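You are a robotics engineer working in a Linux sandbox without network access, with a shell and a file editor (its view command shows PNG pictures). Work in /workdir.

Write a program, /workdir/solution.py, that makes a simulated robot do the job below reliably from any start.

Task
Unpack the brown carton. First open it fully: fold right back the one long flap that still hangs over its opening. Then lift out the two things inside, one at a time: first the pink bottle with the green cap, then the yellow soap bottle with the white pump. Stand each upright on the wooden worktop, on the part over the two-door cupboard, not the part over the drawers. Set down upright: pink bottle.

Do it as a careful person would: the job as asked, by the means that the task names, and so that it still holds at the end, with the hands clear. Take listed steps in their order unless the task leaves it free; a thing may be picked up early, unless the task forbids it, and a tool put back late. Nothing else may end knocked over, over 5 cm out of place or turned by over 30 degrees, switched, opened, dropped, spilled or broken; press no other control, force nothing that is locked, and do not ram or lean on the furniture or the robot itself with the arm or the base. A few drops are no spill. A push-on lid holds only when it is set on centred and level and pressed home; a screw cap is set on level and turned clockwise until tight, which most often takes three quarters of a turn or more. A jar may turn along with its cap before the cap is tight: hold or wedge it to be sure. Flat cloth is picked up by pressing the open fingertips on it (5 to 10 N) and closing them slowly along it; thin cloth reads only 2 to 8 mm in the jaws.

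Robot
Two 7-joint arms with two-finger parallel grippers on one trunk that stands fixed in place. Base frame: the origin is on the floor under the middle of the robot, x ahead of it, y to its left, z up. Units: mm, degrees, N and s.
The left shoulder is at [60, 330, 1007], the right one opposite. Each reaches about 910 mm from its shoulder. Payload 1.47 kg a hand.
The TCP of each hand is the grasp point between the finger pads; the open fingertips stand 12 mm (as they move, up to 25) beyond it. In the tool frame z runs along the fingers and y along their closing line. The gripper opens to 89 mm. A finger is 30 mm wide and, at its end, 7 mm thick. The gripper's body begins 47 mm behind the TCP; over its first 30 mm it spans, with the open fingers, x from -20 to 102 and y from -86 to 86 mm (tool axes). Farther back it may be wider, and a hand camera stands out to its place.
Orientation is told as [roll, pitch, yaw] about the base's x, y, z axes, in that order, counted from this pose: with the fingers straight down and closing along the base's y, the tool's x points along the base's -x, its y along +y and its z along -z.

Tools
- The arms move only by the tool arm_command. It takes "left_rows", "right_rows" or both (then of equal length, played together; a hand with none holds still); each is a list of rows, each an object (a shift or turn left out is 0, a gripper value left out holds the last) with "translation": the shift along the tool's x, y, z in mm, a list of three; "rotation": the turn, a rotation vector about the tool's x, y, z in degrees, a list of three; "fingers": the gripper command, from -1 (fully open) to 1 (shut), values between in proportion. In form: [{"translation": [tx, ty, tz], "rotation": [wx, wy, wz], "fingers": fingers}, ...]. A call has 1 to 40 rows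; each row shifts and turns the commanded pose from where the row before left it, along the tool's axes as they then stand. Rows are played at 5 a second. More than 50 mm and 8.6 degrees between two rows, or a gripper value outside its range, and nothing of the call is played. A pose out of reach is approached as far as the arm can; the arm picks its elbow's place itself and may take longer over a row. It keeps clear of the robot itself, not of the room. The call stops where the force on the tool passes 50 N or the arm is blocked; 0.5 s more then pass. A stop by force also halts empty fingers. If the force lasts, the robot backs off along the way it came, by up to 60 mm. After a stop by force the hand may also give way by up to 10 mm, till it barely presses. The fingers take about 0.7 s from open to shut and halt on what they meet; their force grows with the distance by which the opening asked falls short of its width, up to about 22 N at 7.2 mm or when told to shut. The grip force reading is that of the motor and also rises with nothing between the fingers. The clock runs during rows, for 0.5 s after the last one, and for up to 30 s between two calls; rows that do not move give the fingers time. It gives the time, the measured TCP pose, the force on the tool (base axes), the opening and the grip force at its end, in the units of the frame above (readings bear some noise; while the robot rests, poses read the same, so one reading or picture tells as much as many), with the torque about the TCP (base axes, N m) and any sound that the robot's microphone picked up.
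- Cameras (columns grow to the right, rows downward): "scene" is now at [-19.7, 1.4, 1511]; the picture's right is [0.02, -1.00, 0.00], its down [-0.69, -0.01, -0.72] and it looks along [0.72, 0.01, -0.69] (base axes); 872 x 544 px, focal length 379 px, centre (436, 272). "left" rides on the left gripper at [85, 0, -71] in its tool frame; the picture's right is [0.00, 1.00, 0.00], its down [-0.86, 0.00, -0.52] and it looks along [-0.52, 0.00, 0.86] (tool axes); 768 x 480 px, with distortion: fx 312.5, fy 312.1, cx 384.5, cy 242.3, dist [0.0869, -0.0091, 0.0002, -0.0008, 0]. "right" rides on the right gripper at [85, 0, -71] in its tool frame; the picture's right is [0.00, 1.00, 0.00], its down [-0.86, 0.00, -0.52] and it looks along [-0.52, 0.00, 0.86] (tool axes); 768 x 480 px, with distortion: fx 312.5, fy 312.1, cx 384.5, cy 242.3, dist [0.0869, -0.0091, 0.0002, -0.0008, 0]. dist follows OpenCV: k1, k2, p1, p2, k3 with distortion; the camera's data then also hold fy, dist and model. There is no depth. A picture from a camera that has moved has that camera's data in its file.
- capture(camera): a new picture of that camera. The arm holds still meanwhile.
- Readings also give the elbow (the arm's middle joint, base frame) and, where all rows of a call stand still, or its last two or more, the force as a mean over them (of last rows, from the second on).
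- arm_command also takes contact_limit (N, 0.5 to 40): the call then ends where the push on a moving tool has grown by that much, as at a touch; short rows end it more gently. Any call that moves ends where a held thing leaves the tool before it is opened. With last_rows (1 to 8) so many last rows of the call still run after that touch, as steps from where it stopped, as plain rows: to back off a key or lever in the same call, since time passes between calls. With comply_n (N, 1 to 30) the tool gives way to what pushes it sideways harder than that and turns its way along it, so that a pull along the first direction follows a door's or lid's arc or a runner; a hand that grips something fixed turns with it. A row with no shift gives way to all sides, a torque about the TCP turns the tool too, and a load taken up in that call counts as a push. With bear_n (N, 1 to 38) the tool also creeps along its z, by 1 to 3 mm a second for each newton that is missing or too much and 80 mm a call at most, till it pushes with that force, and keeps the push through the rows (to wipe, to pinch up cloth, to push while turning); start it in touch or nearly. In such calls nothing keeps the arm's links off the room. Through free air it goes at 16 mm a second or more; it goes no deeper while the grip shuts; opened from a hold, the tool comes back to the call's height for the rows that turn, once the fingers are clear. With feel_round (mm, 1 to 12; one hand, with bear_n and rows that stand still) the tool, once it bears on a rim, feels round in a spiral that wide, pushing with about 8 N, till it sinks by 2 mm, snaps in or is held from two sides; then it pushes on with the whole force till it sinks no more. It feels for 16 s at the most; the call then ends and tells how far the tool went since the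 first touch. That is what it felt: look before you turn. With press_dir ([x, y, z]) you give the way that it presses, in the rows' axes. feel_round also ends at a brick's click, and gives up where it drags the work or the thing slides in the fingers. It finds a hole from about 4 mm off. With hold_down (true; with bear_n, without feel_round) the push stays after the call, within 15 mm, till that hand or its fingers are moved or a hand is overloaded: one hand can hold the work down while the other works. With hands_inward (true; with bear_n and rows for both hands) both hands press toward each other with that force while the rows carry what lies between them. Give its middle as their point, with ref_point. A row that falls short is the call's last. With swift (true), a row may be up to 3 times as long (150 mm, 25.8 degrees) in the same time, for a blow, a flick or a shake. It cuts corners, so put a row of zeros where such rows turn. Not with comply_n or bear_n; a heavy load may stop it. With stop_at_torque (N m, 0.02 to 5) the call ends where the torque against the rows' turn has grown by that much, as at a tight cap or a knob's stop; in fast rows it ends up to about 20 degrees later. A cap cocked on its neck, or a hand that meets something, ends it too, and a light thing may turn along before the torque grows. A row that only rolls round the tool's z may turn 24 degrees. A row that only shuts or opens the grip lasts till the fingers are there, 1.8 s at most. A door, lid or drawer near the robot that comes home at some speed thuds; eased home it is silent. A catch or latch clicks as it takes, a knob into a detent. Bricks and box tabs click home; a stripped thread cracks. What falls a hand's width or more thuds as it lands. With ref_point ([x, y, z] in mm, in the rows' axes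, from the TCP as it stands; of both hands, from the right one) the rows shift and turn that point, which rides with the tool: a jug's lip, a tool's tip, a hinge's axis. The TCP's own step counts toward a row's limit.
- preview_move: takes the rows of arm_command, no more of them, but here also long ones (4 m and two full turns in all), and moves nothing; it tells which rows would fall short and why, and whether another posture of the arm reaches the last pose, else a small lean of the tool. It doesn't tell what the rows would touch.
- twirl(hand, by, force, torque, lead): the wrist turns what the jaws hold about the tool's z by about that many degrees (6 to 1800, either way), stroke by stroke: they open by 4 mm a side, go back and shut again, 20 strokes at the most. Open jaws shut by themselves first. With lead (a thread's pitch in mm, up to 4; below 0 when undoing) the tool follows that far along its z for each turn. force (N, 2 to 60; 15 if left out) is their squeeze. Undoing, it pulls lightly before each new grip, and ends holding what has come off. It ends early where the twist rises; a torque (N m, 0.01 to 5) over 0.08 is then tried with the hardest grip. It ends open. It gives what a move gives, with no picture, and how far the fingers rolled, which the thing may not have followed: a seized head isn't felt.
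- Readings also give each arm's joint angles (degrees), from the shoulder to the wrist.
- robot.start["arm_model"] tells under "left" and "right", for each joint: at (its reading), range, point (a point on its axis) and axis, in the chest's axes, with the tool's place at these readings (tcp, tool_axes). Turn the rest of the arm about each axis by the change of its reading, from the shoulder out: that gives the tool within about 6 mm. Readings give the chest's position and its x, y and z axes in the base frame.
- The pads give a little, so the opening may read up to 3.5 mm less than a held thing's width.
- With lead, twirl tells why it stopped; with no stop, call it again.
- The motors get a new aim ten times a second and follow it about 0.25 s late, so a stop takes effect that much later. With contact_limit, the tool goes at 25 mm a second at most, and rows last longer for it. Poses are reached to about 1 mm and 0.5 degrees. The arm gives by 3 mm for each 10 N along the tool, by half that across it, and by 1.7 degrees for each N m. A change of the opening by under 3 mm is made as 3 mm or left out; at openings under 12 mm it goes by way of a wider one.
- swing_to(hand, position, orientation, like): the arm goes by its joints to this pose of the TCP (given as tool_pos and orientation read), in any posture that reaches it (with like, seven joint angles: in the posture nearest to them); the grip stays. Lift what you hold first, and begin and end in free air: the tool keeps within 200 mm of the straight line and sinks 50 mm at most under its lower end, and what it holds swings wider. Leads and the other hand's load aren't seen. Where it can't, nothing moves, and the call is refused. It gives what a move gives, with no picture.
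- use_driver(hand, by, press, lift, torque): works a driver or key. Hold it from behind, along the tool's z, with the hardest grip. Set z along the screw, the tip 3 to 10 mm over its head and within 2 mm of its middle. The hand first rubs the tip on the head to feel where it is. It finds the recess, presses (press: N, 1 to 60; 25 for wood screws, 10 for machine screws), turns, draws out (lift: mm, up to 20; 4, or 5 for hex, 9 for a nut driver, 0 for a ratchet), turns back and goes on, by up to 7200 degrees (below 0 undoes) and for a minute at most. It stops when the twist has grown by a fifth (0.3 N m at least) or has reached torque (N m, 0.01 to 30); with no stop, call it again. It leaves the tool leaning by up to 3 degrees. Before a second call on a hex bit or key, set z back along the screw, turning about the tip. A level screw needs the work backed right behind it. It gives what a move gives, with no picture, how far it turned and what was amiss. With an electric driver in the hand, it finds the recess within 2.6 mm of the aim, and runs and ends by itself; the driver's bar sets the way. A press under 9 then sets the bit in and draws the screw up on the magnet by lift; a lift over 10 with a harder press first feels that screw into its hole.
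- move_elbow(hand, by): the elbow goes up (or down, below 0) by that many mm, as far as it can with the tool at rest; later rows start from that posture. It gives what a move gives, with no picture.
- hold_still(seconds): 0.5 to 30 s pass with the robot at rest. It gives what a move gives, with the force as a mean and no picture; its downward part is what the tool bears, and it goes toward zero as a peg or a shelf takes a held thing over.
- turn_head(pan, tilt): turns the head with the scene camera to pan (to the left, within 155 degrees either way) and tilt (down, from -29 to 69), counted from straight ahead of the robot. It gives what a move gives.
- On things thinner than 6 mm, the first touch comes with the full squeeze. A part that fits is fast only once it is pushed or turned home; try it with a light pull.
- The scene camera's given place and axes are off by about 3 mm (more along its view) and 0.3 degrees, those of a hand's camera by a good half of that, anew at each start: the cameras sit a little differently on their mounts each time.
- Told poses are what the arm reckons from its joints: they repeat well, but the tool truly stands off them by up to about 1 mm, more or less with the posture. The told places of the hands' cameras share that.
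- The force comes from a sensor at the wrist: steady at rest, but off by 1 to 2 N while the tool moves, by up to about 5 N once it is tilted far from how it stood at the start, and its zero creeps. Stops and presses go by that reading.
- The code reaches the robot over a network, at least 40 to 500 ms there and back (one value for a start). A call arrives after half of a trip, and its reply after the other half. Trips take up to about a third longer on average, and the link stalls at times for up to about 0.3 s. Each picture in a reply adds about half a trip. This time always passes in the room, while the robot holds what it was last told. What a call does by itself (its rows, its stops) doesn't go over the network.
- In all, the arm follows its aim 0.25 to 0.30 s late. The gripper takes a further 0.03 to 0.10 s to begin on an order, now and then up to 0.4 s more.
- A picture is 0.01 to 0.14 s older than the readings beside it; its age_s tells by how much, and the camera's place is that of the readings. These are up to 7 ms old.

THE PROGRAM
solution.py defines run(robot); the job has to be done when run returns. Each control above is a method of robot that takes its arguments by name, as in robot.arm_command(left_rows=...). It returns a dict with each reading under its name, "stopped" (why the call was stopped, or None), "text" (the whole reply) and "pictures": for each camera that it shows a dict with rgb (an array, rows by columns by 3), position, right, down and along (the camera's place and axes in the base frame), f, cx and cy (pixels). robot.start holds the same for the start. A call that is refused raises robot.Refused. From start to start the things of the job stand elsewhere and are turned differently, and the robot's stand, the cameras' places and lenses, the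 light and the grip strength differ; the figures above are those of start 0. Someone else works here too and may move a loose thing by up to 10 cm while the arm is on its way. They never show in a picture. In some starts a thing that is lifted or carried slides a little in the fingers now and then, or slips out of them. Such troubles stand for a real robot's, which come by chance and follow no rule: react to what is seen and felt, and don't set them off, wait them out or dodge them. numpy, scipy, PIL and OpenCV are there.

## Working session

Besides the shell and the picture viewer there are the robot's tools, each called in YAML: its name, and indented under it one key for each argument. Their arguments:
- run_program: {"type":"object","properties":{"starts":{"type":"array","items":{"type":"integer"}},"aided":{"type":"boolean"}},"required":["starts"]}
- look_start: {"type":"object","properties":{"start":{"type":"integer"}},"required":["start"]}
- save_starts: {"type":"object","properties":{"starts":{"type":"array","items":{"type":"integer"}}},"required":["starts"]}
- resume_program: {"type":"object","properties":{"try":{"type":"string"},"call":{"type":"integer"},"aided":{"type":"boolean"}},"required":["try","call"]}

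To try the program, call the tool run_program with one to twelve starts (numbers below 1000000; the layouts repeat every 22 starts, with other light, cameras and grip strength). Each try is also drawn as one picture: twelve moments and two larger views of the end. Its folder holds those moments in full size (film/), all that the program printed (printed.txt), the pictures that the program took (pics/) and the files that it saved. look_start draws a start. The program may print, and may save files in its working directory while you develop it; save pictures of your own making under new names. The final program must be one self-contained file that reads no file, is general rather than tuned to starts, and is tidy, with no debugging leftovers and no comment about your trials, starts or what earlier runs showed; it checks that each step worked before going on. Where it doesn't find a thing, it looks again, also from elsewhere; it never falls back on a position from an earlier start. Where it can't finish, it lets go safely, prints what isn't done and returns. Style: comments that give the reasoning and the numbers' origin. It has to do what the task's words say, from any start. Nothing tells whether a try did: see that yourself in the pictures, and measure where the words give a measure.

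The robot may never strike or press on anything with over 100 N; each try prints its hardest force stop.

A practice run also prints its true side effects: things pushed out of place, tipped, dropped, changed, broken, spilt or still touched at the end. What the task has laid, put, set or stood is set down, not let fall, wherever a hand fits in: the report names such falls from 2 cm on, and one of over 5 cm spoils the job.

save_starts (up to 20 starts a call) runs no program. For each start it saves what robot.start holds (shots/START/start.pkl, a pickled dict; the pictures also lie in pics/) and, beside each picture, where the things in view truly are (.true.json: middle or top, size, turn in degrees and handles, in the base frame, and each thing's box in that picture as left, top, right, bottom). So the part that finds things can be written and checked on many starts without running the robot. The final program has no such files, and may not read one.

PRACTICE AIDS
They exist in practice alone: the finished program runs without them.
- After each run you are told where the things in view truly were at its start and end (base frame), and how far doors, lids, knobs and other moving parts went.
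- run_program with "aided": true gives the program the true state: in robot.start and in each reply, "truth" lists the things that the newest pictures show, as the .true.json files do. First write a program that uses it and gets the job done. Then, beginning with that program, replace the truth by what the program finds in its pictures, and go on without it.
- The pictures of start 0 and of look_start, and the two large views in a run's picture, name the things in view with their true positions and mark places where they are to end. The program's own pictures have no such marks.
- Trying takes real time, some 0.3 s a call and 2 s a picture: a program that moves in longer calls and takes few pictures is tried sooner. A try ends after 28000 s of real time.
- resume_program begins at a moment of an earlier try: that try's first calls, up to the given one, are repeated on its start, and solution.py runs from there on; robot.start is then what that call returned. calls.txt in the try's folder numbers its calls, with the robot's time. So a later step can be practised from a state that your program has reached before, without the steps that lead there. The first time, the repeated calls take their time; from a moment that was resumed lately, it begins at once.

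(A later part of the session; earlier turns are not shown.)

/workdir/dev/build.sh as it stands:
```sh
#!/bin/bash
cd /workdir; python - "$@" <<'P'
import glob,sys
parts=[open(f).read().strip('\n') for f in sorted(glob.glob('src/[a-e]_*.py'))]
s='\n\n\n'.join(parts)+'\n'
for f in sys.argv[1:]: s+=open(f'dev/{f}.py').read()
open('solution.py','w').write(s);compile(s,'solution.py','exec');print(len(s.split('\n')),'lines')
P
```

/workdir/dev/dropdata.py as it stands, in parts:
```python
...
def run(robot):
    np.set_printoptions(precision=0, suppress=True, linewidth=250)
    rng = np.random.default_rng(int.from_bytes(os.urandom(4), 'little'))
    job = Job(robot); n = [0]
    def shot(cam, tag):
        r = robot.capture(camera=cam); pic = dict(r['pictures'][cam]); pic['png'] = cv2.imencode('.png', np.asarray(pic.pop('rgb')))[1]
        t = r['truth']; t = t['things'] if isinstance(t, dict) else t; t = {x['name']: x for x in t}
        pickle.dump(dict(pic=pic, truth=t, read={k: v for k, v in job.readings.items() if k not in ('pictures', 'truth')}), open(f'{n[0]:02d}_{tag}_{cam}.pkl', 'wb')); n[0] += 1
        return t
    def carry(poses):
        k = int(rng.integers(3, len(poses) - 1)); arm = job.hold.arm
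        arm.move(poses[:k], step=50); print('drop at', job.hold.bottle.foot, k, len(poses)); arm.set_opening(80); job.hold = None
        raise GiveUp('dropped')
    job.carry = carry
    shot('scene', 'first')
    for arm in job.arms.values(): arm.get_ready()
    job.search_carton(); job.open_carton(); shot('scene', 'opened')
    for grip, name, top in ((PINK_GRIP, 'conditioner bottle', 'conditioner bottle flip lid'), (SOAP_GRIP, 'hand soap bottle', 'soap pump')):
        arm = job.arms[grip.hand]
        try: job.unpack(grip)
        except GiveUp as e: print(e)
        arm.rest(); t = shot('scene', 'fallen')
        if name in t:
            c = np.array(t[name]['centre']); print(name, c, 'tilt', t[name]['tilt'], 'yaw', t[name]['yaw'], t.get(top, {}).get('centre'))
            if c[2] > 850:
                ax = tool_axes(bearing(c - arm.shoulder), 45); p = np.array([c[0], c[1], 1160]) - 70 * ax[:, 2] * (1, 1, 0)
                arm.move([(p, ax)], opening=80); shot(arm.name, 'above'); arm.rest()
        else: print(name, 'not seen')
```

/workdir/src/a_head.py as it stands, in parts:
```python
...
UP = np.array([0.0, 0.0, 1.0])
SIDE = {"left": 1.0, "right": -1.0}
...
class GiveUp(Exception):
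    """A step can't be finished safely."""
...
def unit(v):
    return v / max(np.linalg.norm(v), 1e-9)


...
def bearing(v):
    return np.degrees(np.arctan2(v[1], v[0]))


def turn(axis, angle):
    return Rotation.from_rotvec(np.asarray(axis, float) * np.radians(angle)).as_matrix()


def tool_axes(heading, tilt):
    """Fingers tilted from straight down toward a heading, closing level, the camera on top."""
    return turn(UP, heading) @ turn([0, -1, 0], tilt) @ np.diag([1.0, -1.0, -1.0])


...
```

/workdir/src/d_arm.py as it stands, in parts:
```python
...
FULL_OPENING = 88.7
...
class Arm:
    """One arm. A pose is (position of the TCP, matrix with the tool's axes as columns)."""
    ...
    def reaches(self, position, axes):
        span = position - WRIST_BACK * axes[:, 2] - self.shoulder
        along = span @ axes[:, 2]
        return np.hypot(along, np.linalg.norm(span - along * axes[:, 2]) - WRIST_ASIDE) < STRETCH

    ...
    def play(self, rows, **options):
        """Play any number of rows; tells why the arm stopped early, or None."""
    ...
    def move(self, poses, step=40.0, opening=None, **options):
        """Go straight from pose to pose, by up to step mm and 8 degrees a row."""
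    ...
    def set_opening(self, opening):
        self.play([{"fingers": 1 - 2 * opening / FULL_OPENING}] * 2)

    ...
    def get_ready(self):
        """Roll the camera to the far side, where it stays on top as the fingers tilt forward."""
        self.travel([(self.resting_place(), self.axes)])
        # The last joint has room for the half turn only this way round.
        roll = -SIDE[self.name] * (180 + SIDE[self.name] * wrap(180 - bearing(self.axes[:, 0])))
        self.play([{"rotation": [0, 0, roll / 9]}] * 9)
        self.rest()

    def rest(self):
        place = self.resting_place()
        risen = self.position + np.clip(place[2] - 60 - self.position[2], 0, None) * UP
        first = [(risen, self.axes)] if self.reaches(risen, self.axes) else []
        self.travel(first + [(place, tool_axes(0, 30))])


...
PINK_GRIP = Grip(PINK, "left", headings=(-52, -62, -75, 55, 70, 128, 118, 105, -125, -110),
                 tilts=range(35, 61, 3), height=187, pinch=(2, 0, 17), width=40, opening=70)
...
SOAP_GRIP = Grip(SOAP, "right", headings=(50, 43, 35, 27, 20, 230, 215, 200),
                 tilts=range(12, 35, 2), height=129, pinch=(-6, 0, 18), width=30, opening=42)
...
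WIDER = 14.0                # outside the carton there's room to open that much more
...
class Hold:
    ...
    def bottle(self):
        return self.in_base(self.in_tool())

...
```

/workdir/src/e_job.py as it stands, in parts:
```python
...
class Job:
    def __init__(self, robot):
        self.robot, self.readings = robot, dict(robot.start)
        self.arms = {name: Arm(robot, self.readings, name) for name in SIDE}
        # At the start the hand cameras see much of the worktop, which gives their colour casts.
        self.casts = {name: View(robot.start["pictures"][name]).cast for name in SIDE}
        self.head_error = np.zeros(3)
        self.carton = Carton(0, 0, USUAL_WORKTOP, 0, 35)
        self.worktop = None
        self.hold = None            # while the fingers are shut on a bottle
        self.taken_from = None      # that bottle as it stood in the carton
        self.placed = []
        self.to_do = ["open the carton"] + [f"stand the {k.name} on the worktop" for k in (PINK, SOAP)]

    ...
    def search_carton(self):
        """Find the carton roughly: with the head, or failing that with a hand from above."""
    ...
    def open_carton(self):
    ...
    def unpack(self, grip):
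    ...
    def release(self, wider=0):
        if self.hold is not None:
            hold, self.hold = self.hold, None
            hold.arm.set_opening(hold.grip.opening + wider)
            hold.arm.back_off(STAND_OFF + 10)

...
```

View /tmp/m.png

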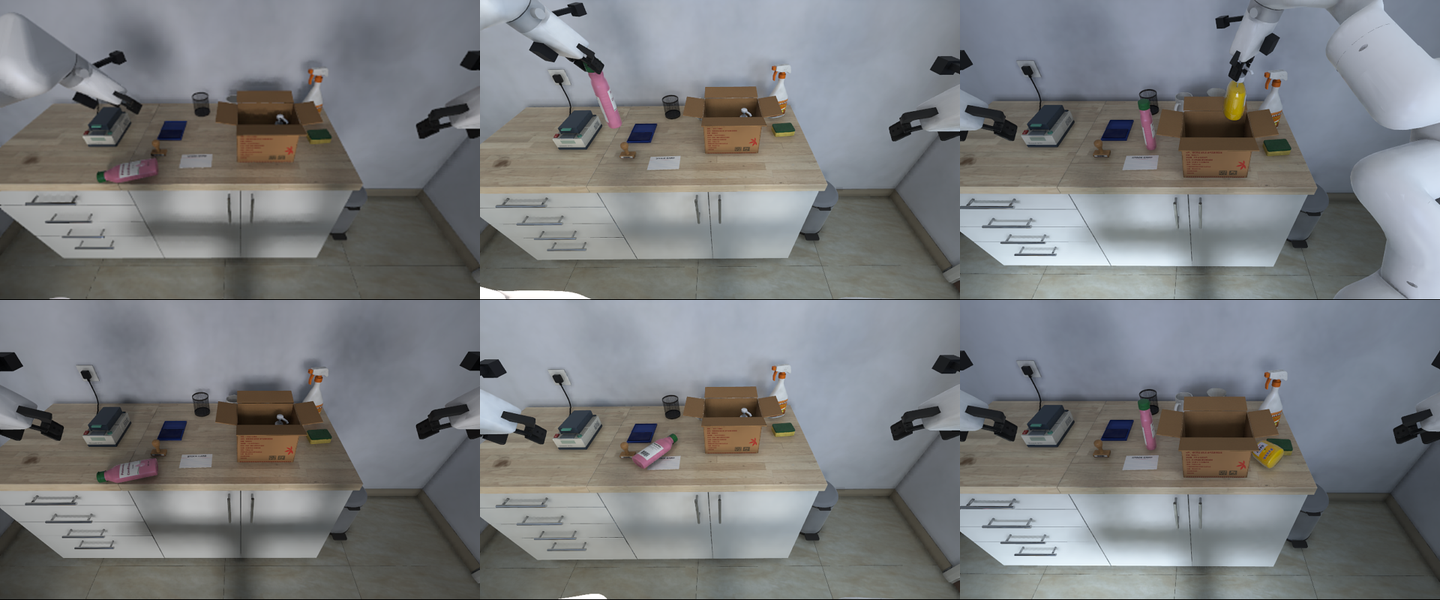

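```bash
cd /workdir && cat dev/kin.py | head -60; cat > dev/exp1.py <<'E'


# ---- dev: lift a lying bottle by its top ----
def run(robot):
    np.set_printoptions(precision=1, suppress=True, linewidth=250)
    rd = dict(robot.start); arms = {n: Arm(robot, rd, n) for n in SIDE}
    def truth():
        t = robot.capture(camera='scene')['truth']; t = t['things'] if isinstance(t, dict) else t
        return {x['name']: x for x in t}
    t = truth()
    name, top, arm = 'conditioner bottle', 'conditioner bottle flip lid', arms['left']
    print(t[name], t.get(top))
    c = np.array(t[name]['centre']); d = unit((np.array(t[top]['centre']) - c) * (1, 1, 0)); foot = c - 97.3 * d
    print('d', bearing(d))
    pinch = foot + 189 * d; pinch[2] = 893
    for a in (20,):
        axes = tool_axes(bearing(-d), a)
        p = pinch - axes @ (0, 0, 8)
        print(p, arm.reaches(p, axes))
        arm.move([(p + 200 * UP, axes)], opening=60); print(rd['text'][:900])
        arm.move([(p + 40 * UP, axes)])
        print(arm.move([(p, axes)], contact_limit=3), arm.position)
        arm.set_opening(0); print('op', arm.opening)
        for h in (20, 50, 90, 130, 170, 200, 230):
            k = min(h / 189, 1); back = 189 * (1 - np.sqrt(1 - k * k)) * 0
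            arm.move([(p + h * UP - back * d, axes)], step=15)
            t = truth(); print(h, arm.opening, rd['left_force'], rd['left_moment'], t[name]['tilt'], t[name]['centre'], t.get(top, {}).get('centre'))
E
dev/build.sh exp1
```

```text
import numpy as np,pickle
from scipy.spatial.transform import Rotation as Rot
from scipy.optimize import least_squares
S=pickle.load(open('/workdir/shots/0/start.pkl','rb'))
def fk(hand,q,full=False):
    m=S['arm_model'][hand];R=np.eye(3);t=np.array([0,0,1007.]);pts=[];ax=[]
    for a,p,q0,qi in zip(m['axis'],m['point'],m['at'],q):
        a=np.array(a);a/=np.linalg.norm(a);p=np.array(p)
        pts.append(R@p+t);ax.append(R@a)
        r=Rot.from_rotvec(a*np.radians(qi-q0)).as_matrix()
        t=t+R@(p-r@p);R=R@r
    P=R@np.array(m['tcp'])+t;T=R@np.array(m['tool_axes']).T
    return (P,T,np.array(pts),np.array(ax)) if full else (P,T)
if __name__=='__main__':
    np.set_printoptions(precision=2,suppress=True)
    for h in('left','right'):
        P,T,pts,ax=fk(h,np.zeros(7),True);print(P,T,pts,ax,sep='\n')
    for q4 in range(0,60,5):
        P,T,pts,ax=fk('right',[0,0,0,q4,0,0,0],True);print(q4,np.linalg.norm(pts[4]-pts[0]))
1271 lines
```

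resume_program:
  try: "009_start105"
  call: 36
  aided: true

```text
start 105: the program crashed; ended at 64 s after 1 calls; force stops 0; side effects: conditioner tipped; picture: runs/018_start105/film.png
truly, at the start (base frame, mm): right outer carton flap middle [743.0, -100.0, 1076.0], turned to 35.0 degrees (shut 0.0, open 170.0); conditioner bottle middle [697.0, -50.0, 972.0], turned 0.0 degrees; hand soap bottle middle [697.0, -150.0, 945.0], turned 0.0 degrees; left outer carton flap middle [583.0, -100.0, 1060.0], turned to 170.0 degrees (shut 0.0, open 170.0); rear inner carton flap middle [697.0, 51.0, 1056.0], turned to 170.0 degrees (shut 0.0, open 170.0); conditioner bottle flip lid middle [697.0, -50.0, 1075.0], turned to -0.0 degrees (shut 0.0, open 150.0); front inner carton flap middle [697.0, -251.0, 1056.0], turned to 170.0 degrees (shut 0.0, open 170.0); soap pump middle [691.0, -154.0, 1033.0], slid to -0.0 (shut 0.0, open 13.0)
truly, at the end (base frame, mm): right outer carton flap middle [811.0, -100.0, 1060.0], turned to 170.0 degrees (shut 0.0, open 170.0); conditioner bottle middle [684.0, 240.0, 893.0], turned 57.0 degrees; hand soap bottle middle [697.0, -150.0, 945.0], turned 0.0 degrees; left outer carton flap middle [583.0, -100.0, 1060.0], turned to 170.0 degrees (shut 0.0, open 170.0); front inner carton flap middle [697.0, -251.0, 1056.0], turned to 170.0 degrees (shut 0.0, open 170.0)
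truly, parts that move: right outer carton flap turns from 0 (shut) to 170 (open) degrees: 35 at the start, 35 to 170 on the way, 170 at the end; left outer carton flap turns from 0 (shut) to 170 (open) degrees: 170 at the start, 170 to 170 on the way, 170 at the end; rear inner carton flap turns from 0 (shut) to 170 (open) degrees: 170 at the start, 170 to 170 on the way, 170 at the end; conditioner bottle flip lid turns from 0 (shut) to 150 (open) degrees: -0 at the start, -0 to 0.2 on the way, 0 at the end; front inner carton flap turns from 0 (shut) to 170 (open) degrees: 170 at the start, 170 to 170 on the way, 170 at the end; soap pump slides from 0 (shut) to 13 (open) mm: -0 at the start, -0 to -0 on the way, -0 at the end; spray bottle trigger turns from 0 (shut) to 20 (open) degrees: -0 at the start, -0 to -0 on the way, -0 at the end; ink pad lid turns from 0 (shut) to 180 (open) degrees: 180 at the start, 180 to 180 on the way, 180 at the end
{'name': 'conditioner bottle', 'centre': [684.0, 240.0, 893.0], 'size': [76.0, 44.0, 195.0], 'yaw': 57.0, 'tilt': 89, 'foot_top_z': [870.0, 916.0]} None
Traceback (most recent call last):
  File "solution.py", line 1256, in run
    c = np.array(t[name]['centre']); d = unit((np.array(t[top]['centre']) - c) * (1, 1, 0)); foot = c - 97.3 * d
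                                                        ~^^^^^
KeyError: 'conditioner bottle flip lid'
```

```bash
cd /workdir && ls runs/018_start105 runs/018_start105/pics | tail -22
```

```text
runs/018_start105:
calls.txt
film
film.png
pics
printed.txt
solution.py

runs/018_start105/pics:
050_scene.json
050_scene.png
```

View /workdir/runs/018_start105/film.png

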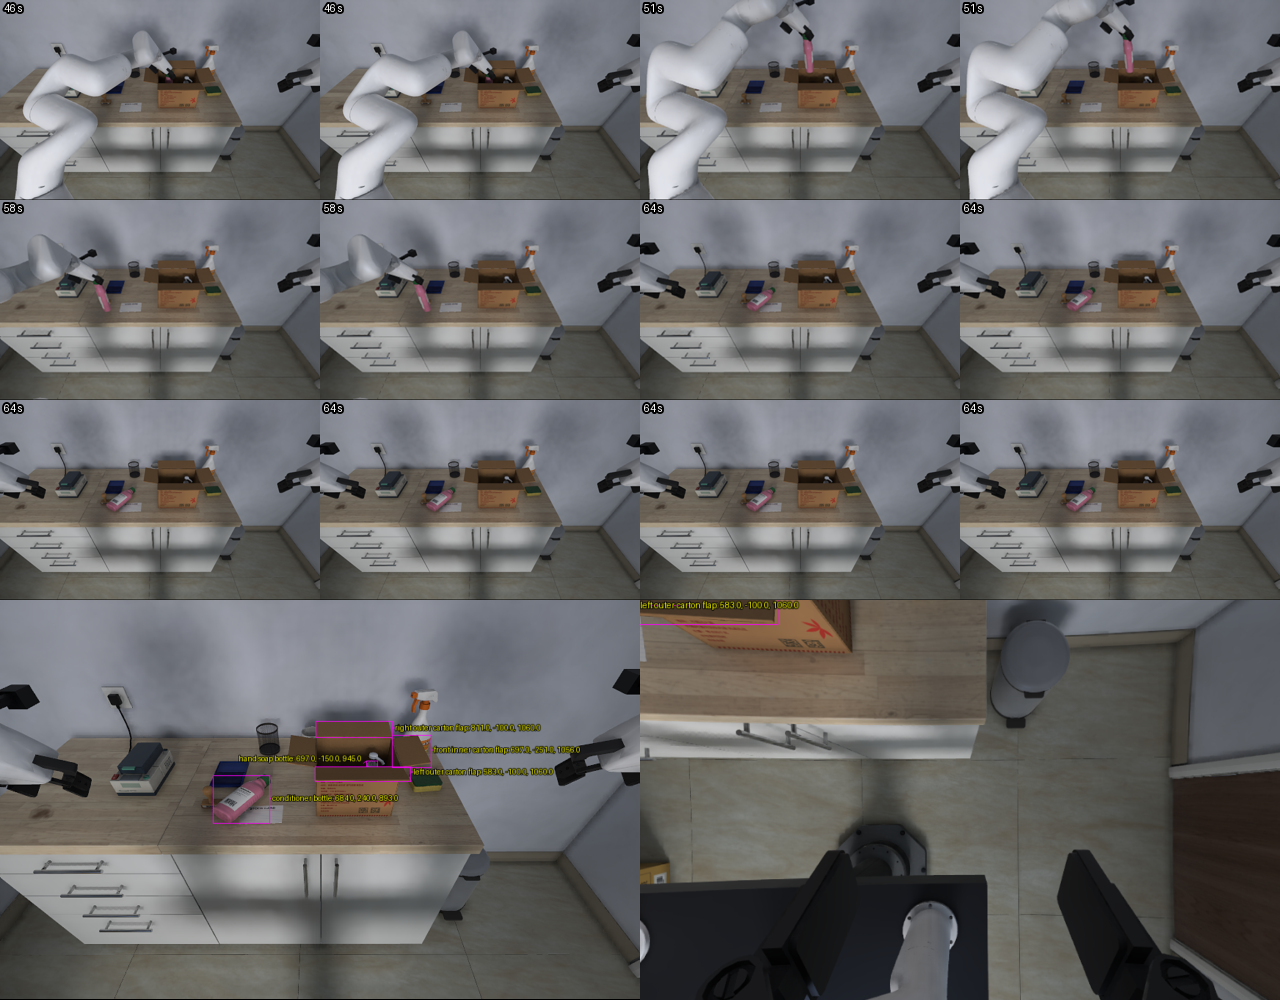

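```bash
cd /workdir && python - <<'E'
s=open('dev/exp1.py').read()
s=s.replace("d = unit((np.array(t[top]['centre']) - c) * (1, 1, 0))","d = turn(UP, t[name]['yaw'] - 90)[:, 0]").replace("for a in (20,):","for a in (15,):").replace("tool_axes(bearing(-d), a)","tool_axes(bearing(d), a)").replace("(1 - np.sqrt(1 - k * k)) * 0","(1 - np.sqrt(1 - k * k)) * 0.6")
open('dev/exp1.py','w').write(s)
E
dev/build.sh exp1
```

```text
1271 lines
```

resume_program:
  try: "009_start105"
  call: 36
  aided: true

```text
start 105: the program ran to its end; ended at 85 s after 19 calls; force stops 0; side effects: conditioner tipped; conditioner was dropped, not set down; conditioner bottle was let fall 10 cm into its place; picture: runs/019_start105/film.png
truly, at the start (base frame, mm): right outer carton flap middle [743.0, -100.0, 1076.0], turned to 35.0 degrees (shut 0.0, open 170.0); conditioner bottle middle [697.0, -50.0, 972.0], turned 0.0 degrees; hand soap bottle middle [697.0, -150.0, 945.0], turned 0.0 degrees; left outer carton flap middle [583.0, -100.0, 1060.0], turned to 170.0 degrees (shut 0.0, open 170.0); rear inner carton flap middle [697.0, 51.0, 1056.0], turned to 170.0 degrees (shut 0.0, open 170.0); conditioner bottle flip lid middle [697.0, -50.0, 1075.0], turned to -0.0 degrees (shut 0.0, open 150.0); front inner carton flap middle [697.0, -251.0, 1056.0], turned to 170.0 degrees (shut 0.0, open 170.0); soap pump middle [691.0, -154.0, 1033.0], slid to -0.0 (shut 0.0, open 13.0)
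truly, at the end (base frame, mm): right outer carton flap middle [811.0, -100.0, 1060.0], turned to 170.0 degrees (shut 0.0, open 170.0); conditioner bottle middle [681.0, 209.0, 893.0], turned 61.0 degrees; hand soap bottle middle [697.0, -150.0, 945.0], turned 0.0 degrees; rear inner carton flap middle [697.0, 51.0, 1056.0], turned to 170.0 degrees (shut 0.0, open 170.0); rubber stamp middle [672.0, 345.0, 909.0], turned -91.0 degrees; conditioner bottle flip lid middle [772.0, 160.0, 894.0], turned to 0.0 degrees (shut 0.0, open 150.0); stock card middle [621.0, 163.0, 870.0], turned -89.0 degrees; ink pad middle [794.0, 320.0, 877.0], turned -90.0 degrees; ink pad lid middle [866.0, 320.0, 873.0], turned to 180.0 degrees (shut 0.0, open 180.0); print key middle [733.0, 551.0, 934.0], slid to -0.0 (shut 0.0, open 2.0); left outer carton flap middle [583.0, -100.0, 1060.0], turned to 170.0 degrees (shut 0.0, open 170.0); pen pot middle [990.0, 200.0, 919.0], turned 0.0 degrees; printed carton middle [697.0, -100.0, 961.0], turned 0.0 degrees; label printer lid middle [819.0, 600.0, 956.0], turned to -0.0 degrees (shut 0.0, open 105.0); soap pump middle [691.0, -154.0, 1033.0], slid to -0.0 (shut 0.0, open 13.0); mug middle [950.0, 40.0, 917.0], turned 150.0 degrees
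truly, parts that move: right outer carton flap turns from 0 (shut) to 170 (open) degrees: 35 at the start, 35 to 170 on the way, 170 at the end; left outer carton flap turns from 0 (shut) to 170 (open) degrees: 170 at the start, 170 to 170 on the way, 170 at the end; rear inner carton flap turns from 0 (shut) to 170 (open) degrees: 170 at the start, 170 to 170 on the way, 170 at the end; conditioner bottle flip lid turns from 0 (shut) to 150 (open) degrees: -0 at the start, -0 to -0 on the way, 0 at the end; front inner carton flap turns from 0 (shut) to 170 (open) degrees: 170 at the start, 170 to 170 on the way, 170 at the end; soap pump slides from 0 (shut) to 13 (open) mm: -0 at the start, -0 to -0 on the way, -0 at the end; ink pad lid turns from 0 (shut) to 180 (open) degrees: 180 at the start, 180 to 180 on the way, 180 at the end; print key slides from 0 (shut) to 2 (open) mm: -0 at the start, -0 to -0 on the way, -0 at the end
{'name': 'conditioner bottle', 'centre': [684.0, 240.0, 893.0], 'size': [76.0, 44.0, 195.0], 'yaw': 57.0, 'tilt': 89, 'foot_top_z': [870.0, 916.0]} None
d -33.0
[759.2 191.2 900.7] True
time_s: 68.6
left_tool_pos: [748.0, 196.7, 1105.2]
left_orientation: [-0.3, 15.4, 147.7]
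left_force: [0.1, -0.7, -0.1]
left_moment: [0.1, 0.0, 0.01]
left_opening: 59.7
left_gripper_force: 0.0
left_joint angles: [10.8, 50.1, -7.8, 24.0, 12.4, 91.9, -23.9]
left_elbow: [315.1, 289.0, 1154.9]
left hand out of reach, approached as far as the arm can: row 13 (row 13: the arm is stretched; short by 12.0 mm and 1.0 degrees)
right_tool_pos: [329.7, -400.0, 1249.8]
right_orientation: [0.1, 29.7, 179.7]
right_force: [0.7, -0.4, -1.2]
right_moment: [0.08, 0.01, 0.04]
right_opening: 88.8
right_gripper_force: 0.1
right_joint angles: [12.9, -54.6, -12.9, 119.6, -12.0, 84.2, 0.9]
right_elbow: [-140.9, -387.9, 1218.3]
left joints allow a turn about the tool's z of: [150.0, -200.0]
chest position: [0.0, 0.1, 1007.0]
chest axes: [[1.0, 0.0, 0.0], [0.0, 1.0, 0.0], [0.0, 0.0, 1.0]]
head pan, tilt: [0.0, 41.9
None [760.  191.  901.6]
op 40.8
20 40.8 [-0.1, -0.7, -2.3] [0.02, -0.15, 0.02] 84 [683.0, 240.0, 901.0] None
50 40.8 [0.0, -0.3, -3.0] [-0.1, -0.24, 0.01] 74 [683.0, 241.0, 918.0] None
90 40.5 [0.1, -0.6, -3.0] [-0.06, -0.25, 0.01] 68 [676.0, 244.0, 947.0] None
130 40.5 [0.2, -0.4, -3.1] [-0.07, -0.2, 0.01] 63 [666.0, 252.0, 980.0] None
170 0.0 [-0.1, -0.3, 0.0] [0.05, 0.0, 0.01] 89 [682.0, 211.0, 893.0] [772.0, 162.0, 894.0]
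200 0.0 [-0.1, -0.6, 0.2] [0.1, 0.0, 0.02] 89 [681.0, 209.0, 893.0] [772.0, 160.0, 894.0]
230 0.0 [-0.1, -0.5, -0.3] [0.08, -0.03, 0.0] 89 [681.0, 209.0, 893.0] [772.0, 160.0, 894.0]
```

```bash
cd /workdir
cat > dev/dropdata2.py <<'E'


# ---- dev: let each bottle go in its descent, and save pictures with the truth ----
import pickle, os
def run(robot):
    np.set_printoptions(precision=0, suppress=True, linewidth=250)
    rng = np.random.default_rng(int.from_bytes(os.urandom(4), 'little'))
    job = Job(robot); n = [0]
    def shot(cam, tag):
        r = robot.capture(camera=cam); pic = dict(r['pictures'][cam]); pic['png'] = cv2.imencode('.png', np.asarray(pic.pop('rgb')))[1]
        t = r['truth']; t = t['things'] if isinstance(t, dict) else t; t = {x['name']: x for x in t}
        pickle.dump(dict(pic=pic, truth=t, read={k: v for k, v in job.readings.items() if k not in ('pictures', 'truth')},
                         carton=vars(job.carton), worktop=job.worktop and vars(job.worktop), casts=job.casts, head_error=job.head_error), open(f'{n[0]:02d}_{tag}_{cam}.pkl', 'wb')); n[0] += 1
        return t
    def carry(poses):
        arm = job.hold.arm; play = arm.play; k = int(rng.integers(2, 6))
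        def cut(rows, **o):
            rows = rows[:len(rows) - k + 2]; rows[-2]['fingers'] = 1 - 2 * (job.hold.grip.width + 12) / FULL_OPENING
            return play(rows, **o)
        arm.play = cut; arm.move(poses, step=50); arm.play = play
        print('drop', k, 'over', job.hold.bottle.foot, 'yaw', round(job.hold.bottle.yaw)); job.release(WIDER)
        raise GiveUp('dropped')
    job.carry = carry
    shot('scene', 'first')
    for arm in job.arms.values(): arm.get_ready()
    job.search_carton(); job.open_carton(); shot('scene', 'opened')
    for grip, name, top in ((PINK_GRIP, 'conditioner bottle', 'conditioner bottle flip lid'), (SOAP_GRIP, 'hand soap bottle', 'soap pump')):
        arm = job.arms[grip.hand]
        try: job.unpack(grip)
        except GiveUp as e: pass
        arm.rest(); t = shot('scene', 'fallen')
        if name in t:
            c = np.array(t[name]['centre'])
            if c[2] > 850:
                ax = tool_axes(bearing(c - arm.shoulder), 45); p = np.array([c[0], c[1], 1160]) - 70 * ax[:, 2] * (1, 1, 0)
                arm.move([(p, ax)], opening=80); t = {**t, **shot(arm.name, 'above')}; arm.rest()
            print(name, c, 'tilt', t[name]['tilt'], 'yaw', t[name]['yaw'], t.get(top, {}).get('centre'))
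        else: print(name, 'not seen')
E
dev/build.sh dropdata2
```

```text
1282 lines
```

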